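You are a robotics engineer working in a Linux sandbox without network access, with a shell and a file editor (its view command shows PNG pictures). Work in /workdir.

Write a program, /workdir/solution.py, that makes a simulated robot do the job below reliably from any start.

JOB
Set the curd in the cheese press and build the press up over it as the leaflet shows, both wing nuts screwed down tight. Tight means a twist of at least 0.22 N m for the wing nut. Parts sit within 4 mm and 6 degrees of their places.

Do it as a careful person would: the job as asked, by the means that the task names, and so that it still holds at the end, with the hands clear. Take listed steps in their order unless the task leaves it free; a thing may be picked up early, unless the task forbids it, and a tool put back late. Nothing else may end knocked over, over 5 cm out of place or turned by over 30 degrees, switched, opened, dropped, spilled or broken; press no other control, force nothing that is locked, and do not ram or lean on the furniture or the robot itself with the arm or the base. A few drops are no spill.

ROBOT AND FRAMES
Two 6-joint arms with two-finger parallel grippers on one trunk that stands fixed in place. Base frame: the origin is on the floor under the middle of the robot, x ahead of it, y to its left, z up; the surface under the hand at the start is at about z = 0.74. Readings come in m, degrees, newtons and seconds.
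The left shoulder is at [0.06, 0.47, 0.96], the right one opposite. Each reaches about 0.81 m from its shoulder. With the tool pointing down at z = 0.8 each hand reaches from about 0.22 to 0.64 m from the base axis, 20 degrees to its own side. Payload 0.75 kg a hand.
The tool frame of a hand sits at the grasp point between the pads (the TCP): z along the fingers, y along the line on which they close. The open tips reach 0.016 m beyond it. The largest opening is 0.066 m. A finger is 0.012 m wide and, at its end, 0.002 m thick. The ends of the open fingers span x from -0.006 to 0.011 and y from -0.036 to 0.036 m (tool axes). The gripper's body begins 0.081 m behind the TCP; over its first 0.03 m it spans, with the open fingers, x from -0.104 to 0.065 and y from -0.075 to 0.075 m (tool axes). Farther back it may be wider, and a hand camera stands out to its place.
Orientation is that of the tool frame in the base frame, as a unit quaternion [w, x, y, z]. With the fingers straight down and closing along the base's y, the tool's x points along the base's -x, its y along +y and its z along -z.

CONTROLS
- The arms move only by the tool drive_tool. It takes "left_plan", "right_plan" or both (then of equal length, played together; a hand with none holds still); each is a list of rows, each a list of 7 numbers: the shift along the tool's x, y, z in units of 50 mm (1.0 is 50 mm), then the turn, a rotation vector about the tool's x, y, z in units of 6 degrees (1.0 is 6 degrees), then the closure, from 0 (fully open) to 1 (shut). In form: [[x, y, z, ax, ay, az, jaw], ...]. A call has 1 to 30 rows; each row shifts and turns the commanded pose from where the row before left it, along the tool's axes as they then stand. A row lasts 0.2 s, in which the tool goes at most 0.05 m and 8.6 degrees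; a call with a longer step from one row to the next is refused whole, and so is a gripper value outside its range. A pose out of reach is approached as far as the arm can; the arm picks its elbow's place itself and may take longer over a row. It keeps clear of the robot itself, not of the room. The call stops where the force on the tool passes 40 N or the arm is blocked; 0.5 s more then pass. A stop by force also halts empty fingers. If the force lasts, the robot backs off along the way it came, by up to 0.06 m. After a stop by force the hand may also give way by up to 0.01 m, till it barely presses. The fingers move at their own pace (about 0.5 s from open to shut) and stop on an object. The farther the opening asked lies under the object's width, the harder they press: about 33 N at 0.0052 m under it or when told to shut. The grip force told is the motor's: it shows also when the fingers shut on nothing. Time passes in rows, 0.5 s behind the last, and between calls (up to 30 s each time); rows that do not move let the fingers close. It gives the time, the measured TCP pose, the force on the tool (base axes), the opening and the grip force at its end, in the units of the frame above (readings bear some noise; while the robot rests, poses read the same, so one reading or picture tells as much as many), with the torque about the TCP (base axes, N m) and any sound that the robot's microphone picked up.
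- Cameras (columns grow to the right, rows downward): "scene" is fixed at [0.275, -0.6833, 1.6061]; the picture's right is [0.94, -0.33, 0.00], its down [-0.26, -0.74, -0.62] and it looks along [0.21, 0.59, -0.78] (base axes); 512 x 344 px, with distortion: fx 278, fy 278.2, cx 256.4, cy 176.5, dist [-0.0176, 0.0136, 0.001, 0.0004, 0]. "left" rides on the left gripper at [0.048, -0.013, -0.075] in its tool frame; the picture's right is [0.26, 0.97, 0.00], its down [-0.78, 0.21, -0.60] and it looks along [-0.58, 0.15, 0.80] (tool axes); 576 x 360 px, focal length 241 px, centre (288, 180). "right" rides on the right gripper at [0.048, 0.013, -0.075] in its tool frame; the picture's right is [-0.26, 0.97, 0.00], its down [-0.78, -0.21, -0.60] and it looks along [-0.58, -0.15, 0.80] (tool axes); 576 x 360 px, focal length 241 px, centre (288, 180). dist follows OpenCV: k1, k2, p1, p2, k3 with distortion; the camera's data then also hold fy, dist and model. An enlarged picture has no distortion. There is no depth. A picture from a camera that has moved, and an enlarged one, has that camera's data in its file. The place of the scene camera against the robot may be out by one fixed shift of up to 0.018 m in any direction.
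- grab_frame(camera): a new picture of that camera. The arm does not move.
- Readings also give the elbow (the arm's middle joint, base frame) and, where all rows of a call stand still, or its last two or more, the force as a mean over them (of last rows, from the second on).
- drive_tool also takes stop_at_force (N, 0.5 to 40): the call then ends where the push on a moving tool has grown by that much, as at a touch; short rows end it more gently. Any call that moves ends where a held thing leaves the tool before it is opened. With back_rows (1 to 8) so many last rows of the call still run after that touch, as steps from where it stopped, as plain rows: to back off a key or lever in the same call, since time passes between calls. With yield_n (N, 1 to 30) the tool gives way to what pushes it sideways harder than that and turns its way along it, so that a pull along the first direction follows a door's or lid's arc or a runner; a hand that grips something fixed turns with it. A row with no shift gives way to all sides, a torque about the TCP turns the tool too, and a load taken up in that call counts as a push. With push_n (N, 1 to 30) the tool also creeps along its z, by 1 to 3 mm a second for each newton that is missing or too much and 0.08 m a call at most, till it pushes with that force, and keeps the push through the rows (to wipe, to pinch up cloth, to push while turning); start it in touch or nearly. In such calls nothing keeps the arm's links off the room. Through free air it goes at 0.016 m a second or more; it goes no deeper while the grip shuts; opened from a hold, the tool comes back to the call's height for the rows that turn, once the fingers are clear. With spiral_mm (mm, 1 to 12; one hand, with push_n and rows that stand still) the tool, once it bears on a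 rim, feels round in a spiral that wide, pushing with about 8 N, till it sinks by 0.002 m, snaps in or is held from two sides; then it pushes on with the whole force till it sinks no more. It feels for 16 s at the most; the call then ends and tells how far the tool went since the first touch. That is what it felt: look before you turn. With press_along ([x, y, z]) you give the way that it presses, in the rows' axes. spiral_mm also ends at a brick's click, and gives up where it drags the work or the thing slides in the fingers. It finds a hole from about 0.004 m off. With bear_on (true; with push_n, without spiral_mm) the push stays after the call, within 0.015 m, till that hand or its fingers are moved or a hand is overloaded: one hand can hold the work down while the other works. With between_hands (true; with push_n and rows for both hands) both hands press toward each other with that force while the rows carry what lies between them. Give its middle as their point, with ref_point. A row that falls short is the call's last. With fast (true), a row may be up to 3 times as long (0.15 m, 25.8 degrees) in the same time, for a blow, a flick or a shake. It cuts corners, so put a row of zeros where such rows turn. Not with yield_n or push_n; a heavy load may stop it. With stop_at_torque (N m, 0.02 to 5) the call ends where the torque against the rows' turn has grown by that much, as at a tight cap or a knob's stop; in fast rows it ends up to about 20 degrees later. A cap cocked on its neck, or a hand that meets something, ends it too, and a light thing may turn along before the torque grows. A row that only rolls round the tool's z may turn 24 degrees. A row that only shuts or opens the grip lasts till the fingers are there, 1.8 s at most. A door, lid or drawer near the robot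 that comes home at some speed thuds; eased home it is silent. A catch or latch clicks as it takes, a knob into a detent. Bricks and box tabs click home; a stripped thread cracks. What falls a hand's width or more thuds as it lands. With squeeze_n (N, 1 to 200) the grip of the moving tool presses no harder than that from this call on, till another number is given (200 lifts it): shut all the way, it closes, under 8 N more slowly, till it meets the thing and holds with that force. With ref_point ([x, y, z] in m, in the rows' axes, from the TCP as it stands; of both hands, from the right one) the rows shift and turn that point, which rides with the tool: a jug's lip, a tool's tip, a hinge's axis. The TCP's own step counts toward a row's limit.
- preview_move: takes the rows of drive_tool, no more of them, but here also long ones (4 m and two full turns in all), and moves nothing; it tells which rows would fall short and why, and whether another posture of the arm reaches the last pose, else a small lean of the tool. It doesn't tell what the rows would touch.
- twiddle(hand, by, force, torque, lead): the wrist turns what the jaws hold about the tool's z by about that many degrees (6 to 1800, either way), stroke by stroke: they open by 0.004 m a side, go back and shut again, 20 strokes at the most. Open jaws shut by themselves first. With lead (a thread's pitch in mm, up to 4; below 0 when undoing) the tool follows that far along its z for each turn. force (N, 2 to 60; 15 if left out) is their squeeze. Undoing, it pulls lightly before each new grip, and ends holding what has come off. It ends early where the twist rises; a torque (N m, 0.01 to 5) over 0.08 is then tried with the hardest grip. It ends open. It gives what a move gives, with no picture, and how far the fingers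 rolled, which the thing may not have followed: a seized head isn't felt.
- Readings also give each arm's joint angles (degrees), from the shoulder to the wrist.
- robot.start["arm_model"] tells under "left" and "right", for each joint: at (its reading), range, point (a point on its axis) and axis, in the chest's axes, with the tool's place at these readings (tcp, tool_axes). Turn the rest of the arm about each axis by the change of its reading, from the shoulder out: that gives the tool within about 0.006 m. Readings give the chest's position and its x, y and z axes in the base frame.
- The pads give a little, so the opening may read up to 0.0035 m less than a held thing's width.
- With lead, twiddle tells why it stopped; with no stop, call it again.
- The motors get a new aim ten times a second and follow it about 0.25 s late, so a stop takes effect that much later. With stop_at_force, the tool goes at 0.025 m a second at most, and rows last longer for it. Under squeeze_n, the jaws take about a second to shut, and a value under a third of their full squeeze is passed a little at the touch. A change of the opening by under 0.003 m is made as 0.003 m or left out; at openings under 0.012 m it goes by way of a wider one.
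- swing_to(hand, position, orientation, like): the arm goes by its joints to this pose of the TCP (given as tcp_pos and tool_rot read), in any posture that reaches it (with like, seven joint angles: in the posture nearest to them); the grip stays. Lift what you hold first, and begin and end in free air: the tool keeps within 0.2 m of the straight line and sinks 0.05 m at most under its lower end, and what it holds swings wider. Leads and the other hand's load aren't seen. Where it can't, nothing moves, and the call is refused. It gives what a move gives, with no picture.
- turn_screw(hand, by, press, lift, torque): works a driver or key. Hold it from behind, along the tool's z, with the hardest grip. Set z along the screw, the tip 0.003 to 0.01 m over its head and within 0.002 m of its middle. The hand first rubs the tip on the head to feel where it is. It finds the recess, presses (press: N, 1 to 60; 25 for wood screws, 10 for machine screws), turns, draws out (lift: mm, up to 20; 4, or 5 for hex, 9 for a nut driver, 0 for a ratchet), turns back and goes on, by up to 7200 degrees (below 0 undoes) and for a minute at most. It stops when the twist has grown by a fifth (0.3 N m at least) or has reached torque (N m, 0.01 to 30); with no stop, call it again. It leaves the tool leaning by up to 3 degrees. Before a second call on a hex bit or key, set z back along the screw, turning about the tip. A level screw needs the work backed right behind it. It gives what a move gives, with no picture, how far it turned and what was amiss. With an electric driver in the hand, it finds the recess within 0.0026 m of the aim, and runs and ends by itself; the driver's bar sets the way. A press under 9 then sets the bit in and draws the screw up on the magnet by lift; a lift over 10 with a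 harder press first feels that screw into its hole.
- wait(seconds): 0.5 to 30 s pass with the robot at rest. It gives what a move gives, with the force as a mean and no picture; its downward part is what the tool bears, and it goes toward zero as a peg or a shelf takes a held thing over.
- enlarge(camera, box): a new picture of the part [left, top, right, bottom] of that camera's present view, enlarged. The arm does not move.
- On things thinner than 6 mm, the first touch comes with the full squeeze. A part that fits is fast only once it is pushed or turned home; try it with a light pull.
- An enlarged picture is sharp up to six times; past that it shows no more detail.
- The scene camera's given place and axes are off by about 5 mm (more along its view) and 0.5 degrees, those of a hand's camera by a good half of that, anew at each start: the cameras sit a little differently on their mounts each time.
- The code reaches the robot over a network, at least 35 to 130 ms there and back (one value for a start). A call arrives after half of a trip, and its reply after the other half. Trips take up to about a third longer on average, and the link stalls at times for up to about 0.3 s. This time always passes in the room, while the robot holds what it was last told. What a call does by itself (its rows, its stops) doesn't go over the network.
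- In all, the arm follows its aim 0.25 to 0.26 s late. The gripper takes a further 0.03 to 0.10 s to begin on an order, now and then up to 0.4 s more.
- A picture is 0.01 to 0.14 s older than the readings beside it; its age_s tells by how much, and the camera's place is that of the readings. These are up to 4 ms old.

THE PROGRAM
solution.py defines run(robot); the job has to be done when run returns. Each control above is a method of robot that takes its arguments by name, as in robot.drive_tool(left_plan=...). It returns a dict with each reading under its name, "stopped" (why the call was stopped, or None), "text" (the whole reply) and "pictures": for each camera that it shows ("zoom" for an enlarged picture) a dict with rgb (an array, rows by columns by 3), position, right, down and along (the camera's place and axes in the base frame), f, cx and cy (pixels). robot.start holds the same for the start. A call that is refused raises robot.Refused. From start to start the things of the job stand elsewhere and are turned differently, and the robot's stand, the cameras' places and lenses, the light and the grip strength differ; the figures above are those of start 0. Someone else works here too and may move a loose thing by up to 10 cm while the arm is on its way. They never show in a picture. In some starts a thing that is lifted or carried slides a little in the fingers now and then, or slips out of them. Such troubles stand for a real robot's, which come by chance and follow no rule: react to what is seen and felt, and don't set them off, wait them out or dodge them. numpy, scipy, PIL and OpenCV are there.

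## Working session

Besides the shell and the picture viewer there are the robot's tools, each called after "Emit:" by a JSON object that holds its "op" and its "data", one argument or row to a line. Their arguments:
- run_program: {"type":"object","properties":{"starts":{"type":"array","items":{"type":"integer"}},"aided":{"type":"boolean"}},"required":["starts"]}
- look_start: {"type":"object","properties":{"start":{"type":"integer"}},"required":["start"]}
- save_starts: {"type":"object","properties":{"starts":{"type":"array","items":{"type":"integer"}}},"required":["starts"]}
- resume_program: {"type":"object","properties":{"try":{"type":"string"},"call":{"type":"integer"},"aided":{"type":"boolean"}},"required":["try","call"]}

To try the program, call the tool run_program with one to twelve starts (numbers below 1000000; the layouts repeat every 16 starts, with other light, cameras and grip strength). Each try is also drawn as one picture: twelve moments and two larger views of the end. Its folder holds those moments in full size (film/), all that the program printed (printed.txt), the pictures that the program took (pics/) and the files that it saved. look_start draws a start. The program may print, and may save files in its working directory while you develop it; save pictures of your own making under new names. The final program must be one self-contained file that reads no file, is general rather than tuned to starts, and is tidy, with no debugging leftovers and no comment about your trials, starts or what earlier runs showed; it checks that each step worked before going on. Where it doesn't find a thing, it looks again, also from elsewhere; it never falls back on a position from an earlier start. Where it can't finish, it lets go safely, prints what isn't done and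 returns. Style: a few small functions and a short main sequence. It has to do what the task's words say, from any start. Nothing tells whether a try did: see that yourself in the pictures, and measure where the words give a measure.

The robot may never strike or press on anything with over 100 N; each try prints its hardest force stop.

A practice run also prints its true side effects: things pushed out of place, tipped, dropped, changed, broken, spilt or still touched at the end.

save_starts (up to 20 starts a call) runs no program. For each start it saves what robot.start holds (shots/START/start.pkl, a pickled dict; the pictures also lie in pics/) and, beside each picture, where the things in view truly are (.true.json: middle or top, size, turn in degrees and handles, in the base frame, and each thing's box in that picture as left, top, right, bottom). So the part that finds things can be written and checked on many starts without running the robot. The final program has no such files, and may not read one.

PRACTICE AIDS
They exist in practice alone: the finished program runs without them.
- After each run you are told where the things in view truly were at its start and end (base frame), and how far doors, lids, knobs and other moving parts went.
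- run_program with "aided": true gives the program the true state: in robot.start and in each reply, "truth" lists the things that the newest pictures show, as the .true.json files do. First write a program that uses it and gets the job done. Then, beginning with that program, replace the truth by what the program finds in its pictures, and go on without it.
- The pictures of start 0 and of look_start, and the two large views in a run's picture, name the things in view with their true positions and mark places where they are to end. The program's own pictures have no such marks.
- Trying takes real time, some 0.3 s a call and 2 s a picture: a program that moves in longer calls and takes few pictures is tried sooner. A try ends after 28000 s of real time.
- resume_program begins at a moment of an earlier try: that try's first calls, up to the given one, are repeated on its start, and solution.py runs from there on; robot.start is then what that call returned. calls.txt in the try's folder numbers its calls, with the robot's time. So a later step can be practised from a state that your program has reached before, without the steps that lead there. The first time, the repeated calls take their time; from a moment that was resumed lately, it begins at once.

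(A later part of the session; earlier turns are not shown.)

```bash
cd /workdir; cat src/j_nuts.py src/k_pull.py src/z_main.py; cat tools/dbg.py tools/lg.sh tools/build.py
```

```text
# ---------------------------------------------------------------- screwing the nuts down

# The half-open fingers push the wings round like a pin spanner. The twist read includes up to 0.2 N m of friction.
SPANNER, CLEAR_OF_WINGS, WING_LEAD, STROKE_END = 0.024, 0.056, 31, 120
TWIST_STOP, TWIST_READ, PITCH, WASHER_TOP = 0.4, 0.6, 1.25, 216


def bearing(arm, point):
    x, y, _ = point - arm.shoulder
    return math.degrees(math.atan2(y, x))


def spanner_pose(arm, foot, lean, spin):
    """The tool's pose with its fingertips on either side of a nut's hub."""
    return (shift(*foot + 16 * MM * Z) @ turn(Z, bearing(arm, foot)) @ turn(Y, 180 - lean) @ turn(Z, spin)
            @ shift(-2.7 * MM, 0, -7 * MM))


def spanner_arm(arms, foot):
    """The arm that reaches a nut with the least lean, and that lean; None if none does."""
    for lean, arm in itertools.product((0, 4, 8, 12, 15), arms):
        if angles_for(arm.shoulder, spanner_pose(arm, foot, lean, 0))[2] > 28:
            return arm, lean
    return None


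def look_at_nut(bench, arm, nut):
    """The nut's pose as the hand over it sees it."""
    view = look(bench, arm, corners_of(nut, 0.01)).of(bench.base)
    score, pose = locate(nut, [nut.pose @ turn(Z, angle) for angle in (0, -15, 15)], [view], spread_of(1.2, 1.5, 0.3, 8))
    if score < 0.3:
        raise Trouble("a nut is not to be seen on its rod")
    return shift(*place_of(pose)) @ turn(Z, heading(pose))


def twist_home(arm):
    """Leans on the wings a little harder each time. Tells whether the nut stood the whole twist."""
    for lead in (1.5, 2, 2.5, 3, 3, 3, 3):
        arm.drive([arm.angles + [0, 0, 0, 0, 0, lead]], 0.02, learn=0)
        if arm.torque[2] > TWIST_READ:
            return True
    return False


def stroke(bench, arm, nut, lean):
    """Turns a nut by up to half a turn. Tells whether it has come tight."""
    seen = look_at_nut(bench, arm, nut)
    foot = place_of(seen)
    start = (bearing(arm, foot) - heading(seen) - 70 + 160) % 180 - 160
    poses = np.array([spanner_pose(arm, foot, lean, spin) for spin in np.linspace(start, STROKE_END, 16)])
    arm.drive(angles_for(arm.shoulder, poses[:1]), 0.03)
    arm.settle(poses[0], 1.2 * MM)
    arm.grip(SPANNER)
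    tight = not arm.glide(poses[1:], learn=0, stop_at_torque=TWIST_STOP) and twist_home(arm)
    turned = max(arm.angles[5] - start - 70 + WING_LEAD, 0)
    nut.pose = shift(0, 0, -turned / 360 * PITCH * MM) @ nut.pose @ turn(Z, heading(seen) - heading(nut.pose) - turned)
    arm.drive([arm.angles - [0, 0, 0, 0, 0, 12]], 0.02, learn=0)
    arm.grip(CLEAR_OF_WINGS)
    return tight


def sight_nut(bench, nut):
    """Measures a nut on its rod. Gives its height (mm) over the place where its washer belongs."""
    sight_on_press(bench, nut, np.array([nut.pose @ turn(Z, angle) for angle in range(0, 180, 20)]))
    return foot_height(nut) - WASHER_TOP


def turn_nut(bench, nut, strokes):
    """Gives a nut so many strokes at the most. Tells whether it has come tight."""
    reach = spanner_arm(bench.arms, place_of(nut.pose))
    if not reach:
        raise Trouble("a nut is out of reach")
    arm, lean = reach
    arm.grip(CLEAR_OF_WINGS)
    go(bench, arm, [shift(0, 0, 0.03) @ spanner_pose(arm, place_of(nut.pose), lean, spin) for spin in (90, 0, -90)])
    tight = any(stroke(bench, arm, nut, lean) for _ in range(strokes))
    raise_hand(arm, LIFT)
    return tight


def run_down(bench, nut):
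    """Runs a nut down to its washer."""
    for _ in range(3):
        gap = sight_nut(bench, nut)
        if gap < 1.5:
            return
        turn_nut(bench, nut, round(2 * gap / PITCH))
    raise Trouble("a nut does not go down its rod")


def tighten(bench, nuts):
    """Works the nuts by turns, so that the bars stay level, until each has stood the twist with the other tight."""
    results = []
    for nut in 6 * nuts:
        gap = sight_nut(bench, nut)
        results.append(turn_nut(bench, nut, 3) and abs(gap) < 3.5)
        if sum(results[-3:]) == 3:
            return
    raise Trouble("the nuts do not come tight")


# ---------------------------------------------------------------- bringing the press within reach

# Pulled by one rod, the base follows like a trailer whose axle lies TRAIL behind that rod.
TRAIL, EASY_REACH, MOST_REACH = 0.267, 0.545, 0.59


def farther_rod(base):
    """How far the remoter rod stands from the shoulder that is nearest to it."""
    rods = apply(base, np.outer((ROD_X, -ROD_X), MM * X))
    return max(min(length((rod - shoulder)[:2]) for shoulder in SHOULDERS.values()) for rod in rods)


def trailed(base, end, way):
    """The base's poses while the rod at one end (1 or -1) is pulled along the way."""
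    poses = [base]
    for _ in range(12):
        rod, axle = apply(poses[-1], np.outer((ROD_X * MM, ROD_X * MM - TRAIL), end * X))
        along = unit(rod + way / 12 - axle)
        poses.append(shift(*rod + way / 12 - ROD_X * MM * along) @ turn(Z, math.degrees(math.atan2(*end * along[1::-1]))))
    return poses


def rod_grip(bench, end, poses):
    """The arm and the tool's pose with which the rod is most easily pulled as the base goes through the poses; or None."""
    rods, choices = [apply(pose, np.array([end * ROD_X, 0, 62]) * MM) for pose in poses], []
    for arm in bench.arms:
        tools = np.array([turn(Z, bearing(arm, rods[0]) + swing) @ turn(Y, 180 - lean) @ shift(-3.7 * MM, 0, -5 * MM)
                          for swing in range(-45, 46, 15) for lean in (45, 55, 65)])
        costs = np.zeros(len(tools))
        for rod, pose in zip(rods, poses):
            motion = pose @ inverse(poses[0])
            things = [Thing(thing.kind, motion @ thing.pose) if thing.fitted else thing for thing in bench.things]
            costs += tool_costs(arm, shift(*rod) @ tools, 0.036, APPROACH, 0, things)
        choices += [(-cost, arm, shift(*rods[0]) @ tool) for cost, tool in zip(costs, tools) if np.isfinite(cost)]
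    return best(choices)[0][1:] if choices else None


def plan_pull(bench):
    """The best clear pull that leaves both rods within easy reach: the rod's end, its way, the arm and its pose."""
    def awkward(base):
        return abs(base[1, 3]) + 10 * max(farther_rod(base) - EASY_REACH + 0.02, 0)

    loose, pulls = [thing for thing in bench.things if not thing.fitted], []
    plate = outer_points("base")[outer_points("base")[:, 2] < 0.03]
    for end, compass, far in itertools.product((1, -1), range(0, 360, 10), np.arange(0.03, 0.3, 0.015)):
        way = apply(turn(Z, compass), far * X)
        poses = trailed(bench.base.pose, end, way)
        gain = awkward(bench.base.pose) - awkward(poses[-1]) - 0.3 * far
        if farther_rod(poses[-1]) < EASY_REACH and gain > 0.04:
            pulls.append((gain, end, way, poses))
    for _, end, way, poses in best(pulls, len(pulls)):
        gap = gaps(np.array([apply(pose, plate) for pose in poses]), 0, loose)
        grip = gap.min() > min(gap[0] - 2 * MM, 0.015) and rod_grip(bench, end, poses[::3])
        if grip:
            return end, way, *grip
    return None


def pull_press(bench, end, way, arm, tool):
    """Pulls a rod along the way, making up for what the arm gives, and measures where the press has got to."""
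    arm.grip(0.036)
    go(bench, arm, [tool @ shift(0, 0, -BACK)])
    arm.settle(tool @ shift(0, 0, -0.02), 2 * MM)
    arm.glide([tool], 0.006, learn=0)
    arm.grip(0, squeeze_n=200)
    if arm.glide([shift(*way) @ tool], 0.006, learn=0):
        arm.glide([shift(*2 * way - place_of(arm.pose - tool)) @ tool], 0.006, learn=0)
    arm.glide([arm.pose], learn=0)
    bench.move_press(trailed(bench.base.pose, end, place_of(arm.pose - tool) * [1, 1, 0])[-1])
    arm.grip(0.05)
    arm.glide([arm.pose @ shift(0, 0, -BACK)])
    if not examine(bench, bench.base):
        raise Trouble("the base is not where it was")


def bring_within_reach(bench):
    """If a rod is too far off for screwing, pulls the press nearer as soon as there is room for that."""
    if farther_rod(bench.base.pose) > MOST_REACH:
        for pull in itertools.islice(iter(lambda: plan_pull(bench), None), 4):
            pull_press(bench, *pull)


# ---------------------------------------------------------------- the job

def put_aside(bench, arm):
    """Frees a hand: what it holds goes onto the table, and it withdraws."""
    if arm.load:
        thing = arm.load[0]
        raise_hand(arm, lift_for(thing, bench.things))
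        for pose in resting_places(thing.kind, without(bench.things, thing)):
            if len(tools_for(bench, arm, thing, pose, NEARLY, LIFT, present_grip(arm))):
                set_down(bench, arm, pose)
                thing.lost = not examine(bench, thing)
                return
        raise Trouble(f"there is no room to put the {thing.kind} down")
    if length(place_of(arm.rest - arm.pose)) > 0.03:
        raise_hand(arm, max(min(TABLE + TALLEST + 0.05 - place_of(arm.pose)[2], 0.1), 0))


def withdraw(bench):
    for arm in bench.arms:
        put_aside(bench, arm)
    for arm in bench.arms:
        park(bench, arm)


def recover(bench):
    """Frees the hands, measures the press again and looks for the parts that have gone astray, nearby first."""
    for arm in bench.arms:
        put_aside(bench, arm)
    spots = [place_of(thing.pose) * [1, 1, 0] + TABLE * Z for thing in bench.things if thing.lost and not thing.fitted]
    bench.things = [thing for thing in bench.things if thing.fitted or not thing.lost]
    bench.keep_above(PARTS_HEIGHT)
    if not examine(bench, bench.base):
        raise Trouble("the base is not where it was")
    nearby = [tile for tile in TILES if any(length(tile - spot) < 0.2 for spot in spots)]
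    survey(bench, 2 * spots, nearby, TILES, TILES)


def persist(bench, action, *arguments, remedy=recover):
    """Does something, and after each mishap tries the remedy and begins again."""
    for attempt in range(ATTEMPTS):
        try:
            if attempt:
                remedy(bench)
            return action(bench, *arguments)
        except Trouble:
            if attempt == ATTEMPTS - 1:
                raise


def take_stock(bench):
    """Measures the arms and finds everything on the table."""
    bench.keep_above(TALLEST)
    persist(bench, withdraw, remedy=withdraw)
    persist(bench, find_tall_things, remedy=withdraw)
    bench.keep_above(PARTS_HEIGHT)
    for arm in bench.arms:
        persist(bench, measure_arm, arm, remedy=withdraw)
    persist(bench, measure_leaflet, remedy=withdraw)
    persist(bench, survey, TILES, TILES)


def run(robot):
    bench, doing = Bench(robot), "finding the parts"
    try:
        take_stock(bench)
        for step in STEPS:
            doing = f"fitting a {step.kind}"
            persist(bench, fit_part, step)
            persist(bench, bring_within_reach)
        doing = "screwing the nuts down"
        for nut in bench.all("nut"):
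            persist(bench, run_down, nut)
        persist(bench, tighten, bench.all("nut"))
    except (Trouble, robot.Refused) as trouble:
        print(f"Not done from {doing} on: {trouble}.")
    for arm in bench.arms:
        try:
            put_aside(bench, arm)
            park(bench, arm)
        except (Trouble, robot.Refused) as trouble:
            print(f"The {arm.side} hand could not withdraw: {trouble}.")
# development only: logs by wrapping
import pickle,time,os,traceback
np.set_printoptions(precision=2,suppress=True,linewidth=200)
N=[0]; U=np.array([1e3,1e3,1e3,1,1,1]); CALLS=[0]; LAST={}; G=globals()
_print=print
def print(*a):
    with open('log.txt','a') as f: _print(*a,file=f)
def overlay(view,items,name):
    im=np.clip(view.colours,0,255).astype(np.uint8).copy()
    for k,(solids,pose) in enumerate(items):
        for u in view.outline(solids,pose,5)[1]:
            x,y=int(round(u[0])),int(round(u[1]))
            if 0<=y<im.shape[0] and 0<=x<im.shape[1]: im[y:y+2,x:x+2]=[(0,255,0),(255,0,255),(0,255,255)][k%3]
    N[0]+=1; cv2.imwrite('o%04d_%s.jpg'%(N[0],name),im[:,:,::-1],[1,88]); return N[0]
def wrap(f):
    inner=G[f.__name__[1:]]; G[f.__name__[1:]]=lambda *a,**k:f(inner,*a,**k)
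QUIET=[0]
@wrap
def _locate(f,thing,guesses,views,spread,*a):
    r=f(thing,guesses,views,spread,*a)
    if not QUIET[0]:
        for v in views[-2:]: n=overlay(v.of(thing),[(thing.solids,r[1])],thing.kind)
        print('  o%d'%n,thing.kind,'match %.2f'%r[0],'step',step_between(guesses[0],r[1])*U,'call',CALLS[0])
    return r
@wrap
def _pick_out(f,mosaic,kind,things,count):
    QUIET[0]+=1; r=f(mosaic,kind,things,count); QUIET[0]-=1
    print('  o0 picked',kind,['%.2f(%.0f,%.0f,%.0f)'%(s,*(place_of(t.pose)-TABLE*Z)*1e3) for s,t in r[:5]]); return r
@wrap
def _examine(f,bench,thing):
    p=thing.pose; r=f(bench,thing); print('  examined',thing.kind,r,where(thing),'moved',(place_of(thing.pose-p)*1e3).round(),'call',CALLS[0]); return r
def where(t): return '%s tilt %.0f yaw %.0f'%(((place_of(t.pose)-TABLE*Z)*1e3).round(),tilt(t.pose),heading(t.pose))
@wrap
def _plan_step(f,bench,step):
    t,arm,g,stop=r=f(bench,step); print('PLAN',step.kind,where(t),arm.side,'lean',round(180-tilt(g.pose)),(place_of(g.pose)*1e3).round(),'final' if stop is None else 'via %s'%place_of(stop),'call',CALLS[0]); return r
@wrap
def _look_at_load(f,bench,arm,slip,swings=(0,)):
    s=f(bench,arm,slip,swings)
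    if slip==.5: t=arm.load[0]; print('  sink %.1f'%foot_height(t),(step_between(LAST['mouth'],t.pose)*U)[[0,1,3,4,5]],'F',arm.force,'m %.2f'%s,'o%d'%N[0],'call',CALLS[0])
    return s
@wrap
def _find_mouth(f,bench,arm,step):
    m=LAST['mouth']=f(bench,arm,step); print('  mouth',place_of(m-at_height(bench,step,step.entry))*1e3,'q',arm.angles.round()); checkpoint(bench,'mouth',step=STEPS.index(step),mouth=m); return m
@wrap
def _check_seat(f,bench,thing,step):
    try: f(bench,thing,step)
    finally: report(bench.robot)
@wrap
def _sight_on_press(f,bench,thing,guesses):
    f(bench,thing,guesses); print('  sighted',thing.kind,'foot %.1f'%foot_height(thing),(apply(inverse(bench.base.pose),place_of(thing.pose))*1e3).round(1),'tilt %.1f'%tilt(thing.pose),'o%d'%N[0])
@wrap
def _persist(f,bench,action,*a,**k):
    if action is G['fit_part']: checkpoint(bench,'step',step=STEPS.index(a[0]))
    if action is G['run_down']: checkpoint(bench,'step',step=12)
    if action is G['tighten']: checkpoint(bench,'step',step=13)
    return f(bench,action,*a,**k)
@wrap
def _pull_press(f,bench,end,way,arm,tool):
    print('PULL',where(bench.base),end,way,arm.side,'expect',(lambda p:(place_of(p),heading(p)))(trailed(bench.base.pose,end,way)[-1]),'call',CALLS[0]); f(bench,end,way,arm,tool); report(bench.robot)
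@wrap
def _stroke(f,bench,arm,nut,lean):
    h=heading(nut.pose); z=foot_height(nut); r=f(bench,arm,nut,lean)
    T=[t for t in LAST.get('zoom') or [] if t['name'] in('wing nut','brass washer') and length(np.array(t['centre'][:2])-nut.pose[:2,3])<.02]
    print('  stroke',arm.side,lean,'from z %.1f yaw %.0f'%(z,h),'seen',LAST['seen'],r,'end torque',LAST.get('tq'),'true before',[(round(t['foot_top_z'][0]*1e3-740),t['yaw'],t['tilt']) for t in T],'call',CALLS[0],'t %.0f'%(time.time()-T0)); return r
@wrap
def _look_at_nut(f,bench,arm,nut):
    p=f(bench,arm,nut); LAST['seen']=(step_between(nut.pose,p)*U)[[0,1,2,5]].round(1); return p
@wrap
def _twist_home(f,arm):
    q=arm.angles[5]; r=f(arm); print('  twist',r,arm.torque,'went %.1f'%(arm.angles[5]-q)); return r
@wrap
def _measure_arm(f,bench,arm):
    f(bench,arm); print('calibrated',arm.side,len(arm.sightings),where(bench.base),arm.flaws[:6],'call',CALLS[0])
@wrap
def _find_tall_things(f,bench):
    f(bench); print('tall',[(t.kind,where(t)) for t in bench.things],'call',CALLS[0])
@wrap
def _survey(f,bench,*r):
    try: f(bench,*r)
    finally: compare(bench)
def compare(bench):
    T=bench.robot.truth
    if not T: return print('SURVEY',[(t.kind,where(t)) for t in bench.things if not t.fitted])
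    b=[u for u in T if 'base' in u['name']]; d=(np.array(b[0]['centre'])-place_of(bench.base.pose))*[1,1,0] if b else 0; out=[]
    for t in bench.things:
        c=apply(t.pose,np.mean(bounds(t.solids),0))+d; e=[length((c-u['centre'])[:2])*1e3 for u in T if u['name'].split()[-1]==t.kind]
        if not t.fitted: out.append('%s %s'%(t.kind,'%.0f'%min(e) if e else '?'))
    print('SURVEY errors',', '.join(out),'call',CALLS[0],'t %.0f'%(time.time()-T0))
T0=time.time()
_init=Trouble.__init__
def _new(s,*a): _init(s,*a); print('TROUBLE',*a,'call',CALLS[0],'in',[f.name for f in traceback.extract_stack()[:-1] if f.name[0] not in '_<'][-4:])
Trouble.__init__=_new
CAP=6500
class Cap(Exception): pass
class Spy:
    def __init__(s,r): s.r=r; s.start=r.start; s.Refused=r.Refused; s.truth=r.start.get('truth')
    def __getattr__(s,n):
        def f(*a,**k):
            if time.time()-T0>CAP: print('CAP reached'); raise Cap()
            CALLS[0]+=1; o=getattr(s.r,n)(*a,**k); LAST['reply']=o
            if n=='enlarge': LAST['zoom']=o.get('truth')
            if 'stop_at_torque' in k: LAST['tq']=o[('left' if 'left_plan' in k else 'right')+'_torque'][2]
            if o.get('truth') and n=='grab_frame': s.truth=o['truth']
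            if o.get('stopped'): print('  STOPPED call',CALLS[0],o['stopped'][:90])
            for w in('thud','click','crack','sound','heard'):
                if w in o['text'] : print('  SOUND call',CALLS[0],[l for l in o['text'].splitlines() if w in l][:1]); break
            return o
        return f
def report(robot,base_name='press base'):
    if not robot.truth: return
    robot.grab_frame(camera='scene'); T=robot.truth; b=[t for t in T if t['name']==base_name]
    if not b: return
    b=b[0]; B=shift(*b['centre'][:2],TABLE)@turn(Z,b['yaw'])
    on=sorted([t for t in T if t is not b and (abs(apply(inverse(B),t['centre'])[:2])<[.13,.085]).all()],key=lambda t:t['foot_top_z'][0])
    print('  TRUTH',b['centre'][:2],b['yaw'],*['%s%s/%s'%(t['name'].split()[-1],(apply(inverse(B),[*t['centre'][:2],t['foot_top_z'][0]])*1e3).round().astype(int).tolist(),t['tilt']) for t in on[-3:]],'t %.0f'%(time.time()-T0))
def checkpoint(bench,tag,**extra):
    arms=[{k:v for k,v in a.__dict__.items() if k not in('robot','reply','load')}|dict(load=a.load and (bench.things.index(a.load[0]),a.load[1])) for a in bench.arms]
    pickle.dump(dict(call=CALLS[0],arms=arms,things=[{k:v for k,v in t.__dict__.items() if k!='solids'} for t in bench.things],extra=extra),open('ck%04d_%s%s.pkl'%(CALLS[0],tag,extra.get('step','')),'wb'))
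def restore(bench,c):
    CALLS[0]=c['call']
    for d in c['things']: t=Thing(d['kind'],d['pose']); t.__dict__.update(d); bench.things.append(t)
    bench.base=bench.all('base')[0]
    for a,d in zip(bench.arms,c['arms']): a.__dict__.update(d); a.load=d['load'] and (bench.things[d['load'][0]],d['load'][1])
    return c['extra']
@wrap
def _take_stock(f,bench):
    if not CHECKPOINT: return f(bench)
    import base64; k=restore(bench,pickle.loads(base64.b64decode(CHECKPOINT)))['step']; LAST['skip']=STEPS[:k]
@wrap
def _fit_part(f,bench,step):
    if step not in LAST.get('skip',()): f(bench,step)
@wrap
def _run(f,robot):
    robot=Spy(robot)
    try: f(robot)
    except Cap: G['CAP']+=100
    except Exception: print(traceback.format_exc()); raise
    report(robot); print('END',CALLS,'t %.0f'%(time.time()-T0))
#!/bin/bash
# lg.sh RUN [FROM] [HIDE]: log from the first line that matches, without overlays
f=/workdir/runs/$1/log.txt
awk "/${2:-.}/{f=1} f" $f | grep -v -E "${3:-^  o[0-9]+ }" | sed -e 's/drive_tool stopped//' -e 's/  */ /g' | cut -c1-230
import glob,sys,base64
args=[a for a in sys.argv[1:] if not a.endswith('.pkl')]; cks=[a for a in sys.argv[1:] if a.endswith('.pkl')]
src=''.join(open(f).read() for f in sorted(glob.glob('/workdir/src/*.py')))
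for f in args: src+='\n\n'+open(f).read()
if args: src+='\nCHECKPOINT=%r\n'%(base64.b64encode(open(cks[0],'rb').read()) if cks else None)
open('/workdir/solution.py','w').write(src); compile(src,'solution.py','exec'); print(len(src.splitlines()),'lines')
```

```bash
cd /workdir; for s in 0 2 3 4 7 8 9 10 12 13 14 15; do echo "== $s"; grep -E "TROUBLE|STOPPED|END|CAP|SURVEY err" runs/031_start$s/log.txt | grep -v "stop_at_torque\|twist" | cut -c1-170 | awk '{k=$0; gsub(/[0-9.]+/,"",k); if(k!=p) print; p=k}' | head -24; done
```

```text
== 0
== 2
== 3
SURVEY errors leaflet ?, board ?, dish 0, hoop 1, follower 1, bar 2, bar 2, block 1, washer 2, washer 2, spring 3, spring 1, nut 1, nut 2 call 175 t 2249
TROUBLE the spring is not where it was call 371 in ['persist', 'fit_part', 'take', 'lost']
SURVEY errors leaflet ?, board ?, bar 2, washer 1, washer 2, spring 1, nut 1, nut 2, spring 1 call 384 t 3229
TROUBLE the bar did not go in call 777 in ['run', 'persist', 'fit_part', 'seat']
SURVEY errors leaflet ?, board 2, bar 128, washer 1, washer 2, nut 1, nut 2 call 797 t 4083
  STOPPED call 1283 stopped in row 2 (left hand): the held thing left the tool; the commanded pose is now the 
  STOPPED call 1299 stopped in row 24 (left hand): the torque grew by the amount asked; the commanded pose is 
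  STOPPED call 1324 stopped in row 12 (right hand): the torque grew by the amount asked; the commanded pose is
  STOPPED call 1326 stopped in row 1 (right hand): the held thing left the tool; the commanded pose is now the
  STOPPED call 1342 stopped in row 12 (right hand): the torque grew by the amount asked; the commanded pose is
  STOPPED call 1345 stopped in row 2 (right hand): the held thing left the tool; the commanded pose is now the
  STOPPED call 1361 stopped in row 13 (left hand): the torque grew by the amount asked; the commanded pose is 
  STOPPED call 1363 stopped in row 2 (left hand): the held thing left the tool; the commanded pose is now the 
  STOPPED call 1379 stopped in row 12 (right hand): the torque grew by the amount asked; the commanded pose is
  STOPPED call 1382 stopped in row 2 (right hand): the held thing left the tool; the commanded pose is now the
END [1387] t 5769
== 4
SURVEY errors leaflet ?, board ?, dish 1, hoop 3, follower 4, bar 2, bar 1, block 3, washer 3, washer 2, spring 1, spring 2, nut 2, nut 1 call 170 t 2236
  STOPPED call 188 stopped in row 24 (left hand): the held thing left the tool; the commanded pose is now the
TROUBLE the dish slipped out of the fingers call 188 in ['travel', 'drive', 'send', 'lost']
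SURVEY errors leaflet ?, board ?, hoop 2, follower 2, bar 1, bar 2, block 1, washer 3, washer 3, spring 2, spring 3, nut 2, nut 2, dish 223 call 202 t 2810
TROUBLE the base is not where it was call 360 in ['run', 'persist', 'fit_part', 'find_mouth']
SURVEY errors leaflet ?, board 3, bar 2, bar 96, washer 4, washer 4, spring 3, spring 2, nut 3, nut 3 call 380 t 3236
TROUBLE the left arm cannot go straight there call 610 in ['fit_part', 'seat', 'settle', 'glide']
SURVEY errors leaflet ?, board ?, bar 2, washer 4, washer 3, spring 2, spring 385, nut 3, nut 2 call 629 t 3635
TROUBLE the spring did not go in call 894 in ['run', 'persist', 'fit_part', 'seat']
SURVEY errors leaflet ?, board ?, bar 2, washer 3, washer 3, spring 191, nut 3, nut 2 call 913 t 4218
TROUBLE the washer is not where it was call 1046 in ['persist', 'fit_part', 'take', 'lost']
TROUBLE a washer is not to be found call 1145 in ['run', 'persist', 'recover', 'survey']
SURVEY errors leaflet ?, board ?, nut 2, nut 1 call 1145 t 4675
TROUBLE a washer is not to be found call 1237 in ['run', 'persist', 'recover', 'survey']
SURVEY errors leaflet ?, board ?, nut 3, nut 3 call 1237 t 4863
TROUBLE a washer is not to be found call 1324 in ['run', 'persist', 'recover', 'survey']
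SURVEY errors leaflet ?, board ?, nut 2, nut 2 call 1324 t 5033
TROUBLE a washer is not to be found call 1420 in ['run', 'persist', 'recover', 'survey']
SURVEY errors leaflet ?, board ?, nut 3, nut 3 call 1420 t 5224
TROUBLE a washer is not to be found call 1508 in ['run', 'persist', 'recover', 'survey']
SURVEY errors leaflet ?, board ?, nut 3, nut 3 call 1508 t 5391
TROUBLE a washer is not to be found call 1599 in ['run', 'persist', 'recover', 'survey']
SURVEY errors leaflet ?, board ?, nut 3, nut 3 call 1599 t 5560
TROUBLE a washer is not to be found call 1690 in ['run', 'persist', 'recover', 'survey']
== 7
TROUBLE a nut is not to be found call 225 in ['run', 'take_stock', 'persist', 'survey']
SURVEY errors leaflet ?, board ?, dish 3, hoop 4, follower 5, bar 3, bar 5, block 4, washer 5, washer 6, spring 3, spring 6, nut 7 call 225 t 2814
SURVEY errors leaflet ?, board ?, dish 3, hoop 4, follower 5, bar 3, bar 5, block 4, washer 5, washer 6, spring 3, spring 6, nut 7, nut 13 call 274 t 3013
TROUBLE the washer is not where it was call 684 in ['persist', 'fit_part', 'take', 'lost']
SURVEY errors leaflet ?, board ?, washer 6, nut 7, nut 13, washer 5 call 699 t 3861
TROUBLE the washer did not go in call 903 in ['run', 'persist', 'fit_part', 'seat']
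SURVEY errors leaflet ?, board ?, washer 10, nut 11, nut 16, washer 349 call 923 t 4414
TROUBLE the base is not where it was call 1035 in ['run', 'persist', 'fit_part', 'find_mouth']
SURVEY errors leaflet 9, board 5, nut 247, nut 13 call 1053 t 4750
  STOPPED call 1079 stopped in row 2 (left hand): the held thing left the tool; the commanded pose is now the 
TROUBLE the nut slipped out of the fingers call 1079 in ['glide', 'drive', 'send', 'lost']
TROUBLE the nut is not to be seen on the press call 1088 in ['fit_part', 'check_seat', 'sight_on_press', 'lost']
TROUBLE a nut is not to be found call 1208 in ['run', 'persist', 'recover', 'survey']
SURVEY errors leaflet ?, board ?, nut 274 call 1208 t 5216
TROUBLE a nut is not to be found call 1305 in ['run', 'persist', 'recover', 'survey']
SURVEY errors leaflet ?, board ?, nut 275 call 1305 t 5481
TROUBLE a nut is not to be found call 1422 in ['run', 'persist', 'recover', 'survey']
SURVEY errors leaflet ?, board ?, nut 274 call 1422 t 5789
TROUBLE a nut is not to be found call 1519 in ['run', 'persist', 'recover', 'survey']
SURVEY errors leaflet ?, board ?, nut 275 call 1519 t 5991
TROUBLE a nut is not to be found call 1623 in ['run', 'persist', 'recover', 'survey']
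SURVEY errors leaflet ?, board ?, nut 276 call 1623 t 6248
TROUBLE a nut is not to be found call 1710 in ['run', 'persist', 'recover', 'survey']
SURVEY errors leaflet ?, board ?, nut 274 call 1710 t 6440
== 8
TROUBLE a nut is not to be found call 233 in ['run', 'take_stock', 'persist', 'survey']
SURVEY errors leaflet ?, board ?, dish 1, hoop 1, follower 2, bar 1, bar 0, block 1, washer 2, washer 2, spring 1, spring 1, nut 1 call 233 t 2827
TROUBLE a nut is not to be found call 350 in ['take_stock', 'persist', 'recover', 'survey']
SURVEY errors leaflet ?, board ?, dish 2, hoop 2, follower 3, bar 1, bar 1, block 2, washer 2, washer 1, spring 2, spring 0, nut 1 call 350 t 3264
TROUBLE a nut is not to be found call 467 in ['take_stock', 'persist', 'recover', 'survey']
SURVEY errors leaflet ?, board ?, dish 1, hoop 2, follower 2, bar 2, bar 0, block 2, washer 2, washer 2, spring 1, spring 1, nut 1 call 467 t 3609
SURVEY errors leaflet ?, board ?, dish 1, hoop 2, follower 2, bar 1, bar 0, block 2, washer 2, washer 1, spring 1, spring 0, nut 1, nut 2 call 518 t 3736
TROUBLE the base is not where it was call 537 in ['run', 'persist', 'fit_part', 'find_mouth']
SURVEY errors leaflet ?, board ?, dish 93, hoop 10, follower 11, bar 10, bar 9, block 10, washer 10, washer 9, spring 9, spring 9, nut 9, nut 10 call 553 t 3847
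  STOPPED call 567 stopped in row 13 (left hand): the held thing left the tool; the commanded pose is now the
TROUBLE the dish slipped out of the fingers call 567 in ['travel', 'drive', 'send', 'lost']
TROUBLE a dish is not to be found call 662 in ['run', 'persist', 'recover', 'survey']
SURVEY errors leaflet ?, board ?, hoop 10, follower 10, bar 9, bar 9, block 10, washer 10, washer 9, spring 9, spring 8, nut 9, nut 10 call 662 t 4140
TROUBLE a dish is not to be found call 743 in ['run', 'persist', 'recover', 'survey']
SURVEY errors leaflet ?, board ?, hoop 10, follower 11, bar 10, bar 9, block 10, washer 10, washer 10, spring 9, spring 9, nut 9, nut 10 call 743 t 4308
TROUBLE a dish is not to be found call 824 in ['run', 'persist', 'recover', 'survey']
SURVEY errors leaflet ?, board ?, hoop 10, follower 11, bar 9, bar 9, block 10, washer 10, washer 9, spring 9, spring 9, nut 9, nut 10 call 824 t 4468
TROUBLE a dish is not to be found call 906 in ['run', 'persist', 'recover', 'survey']
SURVEY errors leaflet ?, board ?, hoop 11, follower 11, bar 10, bar 9, block 10, washer 10, washer 10, spring 9, spring 9, nut 9, nut 10 call 906 t 4644
TROUBLE a dish is not to be found call 988 in ['run', 'persist', 'recover', 'survey']
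SURVEY errors leaflet ?, board ?, hoop 10, follower 11, bar 10, bar 9, block 10, washer 10, washer 9, spring 9, spring 9, nut 9, nut 10 call 988 t 4813
TROUBLE a dish is not to be found call 1070 in ['run', 'persist', 'recover', 'survey']
SURVEY errors leaflet ?, board ?, hoop 10, follower 10, bar 9, bar 8, block 10, washer 10, washer 9, spring 9, spring 8, nut 9, nut 10 call 1070 t 4996
END [1073] t 5011
== 9
TROUBLE the press's base or the leaflet is not to be found call 23 in ['run', 'take_stock', 'persist', 'find_tall_things']
== 10
SURVEY errors leaflet ?, board ?, dish 2, hoop 2, follower 4, bar 4, bar 5, block 2, washer 5, washer 5, spring 4, spring 5, nut 3, nut 2 call 221 t 2407
  STOPPED call 237 stopped in row 22 (left hand): the held thing left the tool; the commanded pose is now the
TROUBLE the dish slipped out of the fingers call 237 in ['travel', 'drive', 'send', 'lost']
TROUBLE a dish is not to be found call 333 in ['run', 'persist', 'recover', 'survey']
SURVEY errors leaflet ?, board ?, hoop 1, follower 5, bar 5, bar 6, block 2, washer 5, washer 5, spring 3, spring 4, nut 2, nut 0 call 333 t 3134
TROUBLE a dish is not to be found call 414 in ['run', 'persist', 'recover', 'survey']
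SURVEY errors leaflet ?, board ?, hoop 1, follower 3, bar 6, bar 6, block 1, washer 6, washer 6, spring 5, spring 5, nut 4, nut 2 call 414 t 3329
TROUBLE a dish is not to be found call 495 in ['run', 'persist', 'recover', 'survey']
SURVEY errors leaflet ?, board ?, hoop 2, follower 3, bar 5, bar 5, block 2, washer 5, washer 5, spring 4, spring 5, nut 3, nut 2 call 495 t 3506
TROUBLE a dish is not to be found call 577 in ['run', 'persist', 'recover', 'survey']
SURVEY errors leaflet ?, board ?, hoop 3, follower 3, bar 5, bar 5, block 2, washer 5, washer 6, spring 5, spring 5, nut 4, nut 3 call 577 t 3672
TROUBLE a dish is not to be found call 658 in ['run', 'persist', 'recover', 'survey']
SURVEY errors leaflet ?, board ?, hoop 3, follower 3, bar 5, bar 5, block 2, washer 6, washer 6, spring 5, spring 6, nut 4, nut 3 call 658 t 3841
TROUBLE a dish is not to be found call 739 in ['run', 'persist', 'recover', 'survey']
SURVEY errors leaflet ?, board ?, hoop 2, follower 4, bar 4, bar 5, block 2, washer 5, washer 5, spring 4, spring 4, nut 3, nut 2 call 739 t 4035
TROUBLE a dish is not to be found call 820 in ['run', 'persist', 'recover', 'survey']
SURVEY errors leaflet ?, board ?, hoop 1, follower 3, bar 6, bar 6, block 1, washer 6, washer 6, spring 5, spring 5, nut 4, nut 2 call 820 t 4223
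END [823] t 4238
== 12
== 13
TROUBLE a spring is not to be found call 269 in ['run', 'take_stock', 'persist', 'survey']
SURVEY errors leaflet ?, board ?, dish 1, hoop 1, follower 2, bar 1, bar 1, block 1, washer 2, washer 2, spring 1, nut 1 call 269 t 3063
TROUBLE a spring is not to be found call 402 in ['take_stock', 'persist', 'recover', 'survey']
SURVEY errors leaflet ?, board ?, dish 1, hoop 2, follower 1, bar 3, bar 3, block 1, washer 3, washer 3, spring 2, nut 2 call 402 t 3528
TROUBLE a nut is not to be found call 516 in ['take_stock', 'persist', 'recover', 'survey']
SURVEY errors leaflet ?, board ?, dish 1, hoop 1, follower 2, bar 2, bar 2, block 1, washer 2, washer 2, spring 1, nut 1, spring 2 call 516 t 3900
TROUBLE a nut is not to be found call 624 in ['take_stock', 'persist', 'recover', 'survey']
SURVEY errors leaflet ?, board ?, dish 1, hoop 1, follower 3, bar 1, bar 1, block 2, washer 2, washer 1, spring 1, nut 1, spring 1 call 624 t 4255
TROUBLE a nut is not to be found call 729 in ['take_stock', 'persist', 'recover', 'survey']
SURVEY errors leaflet ?, board ?, dish 1, hoop 1, follower 2, bar 2, bar 2, block 1, washer 3, washer 2, spring 2, nut 1, spring 2 call 729 t 4540
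TROUBLE a nut is not to be found call 846 in ['take_stock', 'persist', 'recover', 'survey']
SURVEY errors leaflet ?, board ?, dish 2, hoop 2, follower 2, bar 4, bar 4, block 1, washer 4, washer 4, spring 3, nut 3, spring 4 call 846 t 4924
TROUBLE a nut is not to be found call 949 in ['take_stock', 'persist', 'recover', 'survey']
SURVEY errors leaflet ?, board ?, dish 1, hoop 1, follower 1, bar 2, bar 2, block 1, washer 2, washer 2, spring 2, nut 1, spring 2 call 949 t 5234
TROUBLE a nut is not to be found call 1050 in ['take_stock', 'persist', 'recover', 'survey']
SURVEY errors leaflet ?, board ?, dish 1, hoop 1, follower 2, bar 2, bar 2, block 1, washer 3, washer 2, spring 2, nut 1, spring 2 call 1050 t 5527
END [1053] t 5534
== 14
SURVEY errors leaflet ?, board ?, dish 1, hoop 1, follower 2, bar 0, bar 1, block 2, washer 1, washer 1, spring 406, spring 1, nut 1, nut 1 call 165 t 2079
  STOPPED call 240 stopped in row 11 (left hand): the held thing left the tool; the commanded pose is now the
TROUBLE the spring is not where it was call 498 in ['persist', 'fit_part', 'take', 'lost']
SURVEY errors leaflet ?, board ?, bar 1, washer 1, washer 2, spring 1, nut 2, nut 2, spring 1 call 554 t 3467
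TROUBLE the spring did not go in call 767 in ['run', 'persist', 'fit_part', 'seat']
SURVEY errors leaflet ?, board ?, bar 2, washer 1, washer 2, nut 2, nut 2, spring 44 call 786 t 3946
TROUBLE the washer did not go in call 1196 in ['run', 'persist', 'fit_part', 'seat']
SURVEY errors leaflet ?, board ?, washer 318, washer 1, nut 1, nut 2 call 1213 t 4855
  STOPPED call 1322 stopped in row 11 (right hand): the force on the tool passed its limit at 40 N (the readin
TROUBLE the right arm was stopped on its way call 1322 in ['fit_part', 'take', 'go', 'travel']
SURVEY errors leaflet ?, board ?, nut 2, nut 236 call 1328 t 5129
TROUBLE the base is not where it was call 1349 in ['run', 'persist', 'fit_part', 'find_mouth']
SURVEY errors leaflet ?, board ?, nut 265, nut 235 call 1365 t 5233
TROUBLE the nut was missed by the fingers call 1382 in ['persist', 'fit_part', 'take', 'lost']
SURVEY errors leaflet ?, board ?, nut 235, nut 276 call 1398 t 5318
  STOPPED call 1719 stopped in row 29 (left hand): the torque grew by the amount asked; the commanded pose is 
  STOPPED call 1721 stopped in row 2 (left hand): the held thing left the tool; the commanded pose is now the 
CAP reached
END [1726] t 6502
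== 15
SURVEY errors leaflet ?, board ?, dish 2, hoop 1, follower 3, bar 2, bar 1, block 3, washer 2, washer 2, spring 1, spring 2, nut 2, nut 2 call 181 t 2285
TROUBLE the base is not where it was call 199 in ['run', 'persist', 'fit_part', 'find_mouth']
SURVEY errors leaflet ?, board ?, dish 156, hoop 2, follower 3, bar 1, bar 2, block 4, washer 2, washer 2, spring 2, spring 3, nut 2, nut 2 call 219 t 2426
  STOPPED call 269 stopped in row 5 (left hand): the force on the tool passed its limit at 40 N (the readings
TROUBLE the left arm was stopped on its way call 269 in ['find_mouth', 'carry', 'go', 'travel']
SURVEY errors leaflet 53, board 1, hoop 416, follower 2, bar 2, bar 1, block 3, washer 2, washer 2, spring 296, spring 1, nut 2, nut 1 call 294 t 3090
  STOPPED call 311 stopped in row 22 (right hand): the force on the tool passed its limit at 40 N (the readin
TROUBLE the right arm was stopped on its way call 311 in ['fit_part', 'find_mouth', 'go', 'travel']
SURVEY errors leaflet 53, board 1, hoop 410, follower 2, bar 1, bar 1, block 3, washer 2, washer 2, spring 296, spring 1, nut 2, nut 1 call 329 t 3206
  STOPPED call 345 stopped in row 18 (right hand): the force on the tool passed its limit at 42 N (the readin
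TROUBLE the right arm was stopped on its way call 345 in ['fit_part', 'find_mouth', 'go', 'travel']
TROUBLE the right arm cannot go straight there call 348 in ['put_aside', 'set_down', 'settle', 'glide']
SURVEY errors leaflet 53, board 1, hoop 404, follower 2, bar 2, bar 1, block 3, washer 2, washer 2, spring 296, spring 1, nut 2, nut 1 call 367 t 3324
  STOPPED call 411 stopped in row 5 (left hand): the held thing left the tool; the commanded pose is now the 
TROUBLE the follower slipped out of the fingers call 411 in ['glide', 'drive', 'send', 'lost']
SURVEY errors leaflet 53, board 2, bar 2, bar 20, block 3, washer 2, washer 2, spring 91, spring 2, nut 2, nut 1, follower 1 call 426 t 3452
TROUBLE the bar did not go in call 645 in ['run', 'persist', 'fit_part', 'seat']
SURVEY errors leaflet 54, board 2, bar 2, bar 174, washer 2, washer 2, spring 297, spring 1, nut 2, nut 1 call 662 t 3887
TROUBLE the spring is not where it was call 734 in ['persist', 'fit_part', 'take', 'lost']
SURVEY errors leaflet ?, board 2, bar 3, washer 2, washer 3, spring 2, nut 2, nut 2, spring 330 call 748 t 4083
TROUBLE the spring is not to be seen on the press call 1025 in ['fit_part', 'check_seat', 'sight_on_press', 'lost']
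TROUBLE a spring is not to be found call 1160 in ['run', 'persist', 'recover', 'survey']
SURVEY errors leaflet 54, board 2, bar 3, washer 3, washer 2, nut 3, nut 2 call 1160 t 5029
TROUBLE a spring is not to be found call 1261 in ['run', 'persist', 'recover', 'survey']
```

```bash
cd /workdir; cat tools/dev.py; cat tools/ed.py; cat tools/mont.py; ls runs/031_start14 | head -20; ls runs/031_start14/pics | head; du -sh runs; df -h /workdir | tail -1
```

```text
import sys,pickle,json,glob,time
sys.path.insert(0,'/workdir/tools')
from mont import mont
import os
def load(*names):
    g=sys._getframe(1).f_globals
    for f in sorted(glob.glob('/workdir/src/*.py')):
        if not names or os.path.basename(f)[0] in names: exec(compile(open(f).read(),f,'exec'),g)
    g['np'].set_printoptions(precision=4,suppress=True,linewidth=200)
import numpy as np, cv2
def campose(pic):
    T=np.eye(4); M=np.array([pic['right'],pic['down'],pic['along']]).T; U,_,V=np.linalg.svd(M); T[:3,:3]=U@V; T[:3,3]=pic['position']; return T
def draw(view,items,scale=1,crop=None):
    im=np.clip(view.colours,0,255).astype(np.uint8).copy()
    if scale!=1: im=cv2.resize(im,None,fx=scale,fy=scale,interpolation=cv2.INTER_CUBIC)
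    for k,(solids,pose) in enumerate(items):
        _,px,_=view.outline(solids,pose,4/scale)
        for u in (px+0.5)*scale-0.5:
            x,y=int(round(u[0])),int(round(u[1]))
            if 0<=y<im.shape[0] and 0<=x<im.shape[1]: im[y:y+2,x:x+2]=[(0,255,0),(0,255,255),(255,0,255),(255,255,0)][k%4]
    return im
import functools
@functools.cache
def picmap(run):
    calls=[int(l.split()[0]) for l in open(f'/workdir/runs/{run}/calls.txt') if 'enlarge' in l]
    files=sorted(glob.glob(f'/workdir/runs/{run}/pics/*_zoom.png'),key=lambda f:int(os.path.basename(f).split('_')[0])); return dict(zip(calls[::-1],files[::-1]))
def picture(run,call):
    f=picmap(run)[call]; p=json.load(open(f[:-3]+'json')); p['rgb']=cv2.imread(f)[:,:,::-1]; return p
def bench_of(G,path):
    c=pickle.load(open(path,'rb'))
    class R: start=pickle.load(open('/workdir/shots/0/start.pkl','rb'))
    b=G['Bench'](R)
    for d in c['things']: t=G['Thing'](d['kind'],d['pose']); t.__dict__.update(d); b.things.append(t)
    b.base=b.all('base')[0]
    for a,d in zip(b.arms,c['arms']): a.__dict__.update(d); a.load=d['load'] and (b.things[d['load'][0]],d['load'][1])
    return b,c
U=np.array([1e3,1e3,1e3,1,1,1])
def view_at(G,bench,run,call,side=None,opening=None):
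    """Rebuilds the calibrated view of a call; moves the arm there."""
    st=pickle.load(open('/workdir/shots/%d/start.pkl'%(int(run.split('start')[1])%16),'rb')); p=picture(run,call); opts=[]
    for arm in bench.arms:
        if side and arm.side!=side: continue
        T=np.eye(4); T[:3,3]=st[arm.side+'_tcp_pos']; T[:3,:3]=G['Rotation'].from_quat(np.roll(st[arm.side+'_tool_rot'],-1)).as_matrix()
        tool=campose(p)@np.linalg.inv(np.linalg.inv(T)@campose(st['pictures'][arm.side])); q=G['angles_for'](G['SHOULDERS'][arm.side],tool)
        opts.append((min(G['strain'](q),50)+abs(q[0])/100,arm,q))
    _,arm,q=min(opts,key=lambda o:o[0]); arm.readings=q
    if opening is not None: arm.opening=opening
    if arm.load: arm.load[0].pose=arm.pose@arm.load[1]
    v=G['View'](p,arm.camera(q,arm.flaws)); v.screens=[G['Thing']('hand',arm.pose,G['fingers'](arm.opening)+G['knuckles'](arm.opening)),G['STAND'],*bench.things]
    return v,arm
def save(ims,cols=2,name='m'):
    ims=list(ims); ims+=[0*ims[0]]*(-len(ims)%cols); cv2.imwrite('/workdir/pics/%s.png'%name,np.vstack([np.hstack(ims[i:i+cols]) for i in range(0,len(ims),cols)])[:,:,::-1])
def edit(p,*pairs):
    p='/workdir/'+p; s=open(p).read()
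    for a,b in pairs:
        assert a in s,(p,a); s=s.replace(a,b)
    open(p,'w').write(s)
def between(p,a,b,new):
    p='/workdir/'+p; s=open(p).read(); i=s.index(a); j=s.index(b,i+1) if b else len(s); open(p,'w').write(s[:i]+new+s[j:])
import sys,glob
from PIL import Image, ImageDraw
def mont(fs,out,cols=3,scale=1.0,label=True):
    ims=[Image.open(f).convert('RGB') if isinstance(f,str) else Image.fromarray(f) for f in fs]
    w=int(max(i.width for i in ims)*scale); h=int(max(i.height for i in ims)*scale)
    rows=(len(ims)+cols-1)//cols
    W=Image.new('RGB',(w*min(cols,len(ims)),h*rows))
    for i,(im,f) in enumerate(zip(ims,fs)):
        if scale!=1: im=im.resize((int(im.width*scale),int(im.height*scale)),Image.LANCZOS)
        if label: ImageDraw.Draw(im).text((3,3),f.split('/')[-1] if isinstance(f,str) else str(i),fill=(0,255,255))
        W.paste(im,((i%cols)*w,(i//cols)*h))
    W.save(out)
if __name__=='__main__':
    cols=int(sys.argv[1]); scale=float(sys.argv[2])
    mont(sys.argv[3:],'/workdir/pics/m.png',cols,scale)
calls.txt
ck0165_step0.pkl
ck0185_mouth0.pkl
ck0203_step1.pkl
ck0221_mouth1.pkl
ck0296_step2.pkl
ck0315_mouth2.pkl
ck0332_step3.pkl
ck0350_mouth3.pkl
ck0368_step4.pkl
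ck0418_mouth4.pkl
ck0495_step5.pkl
ck0574_mouth5.pkl
ck0600_step6.pkl
ck0617_mouth6.pkl
ck0803_mouth6.pkl
ck0832_step7.pkl
ck0875_mouth7.pkl
ck0942_step8.pkl
ck0963_mouth8.pkl
000_left.json
000_left.png
000_right.json
000_right.png
000_scene.json
000_scene.png
006_scene.json
006_scene.png
007_zoom.json
007_zoom.png
3.5G	runs
/dev/vda        252G  4.9G   77G   7% /
```

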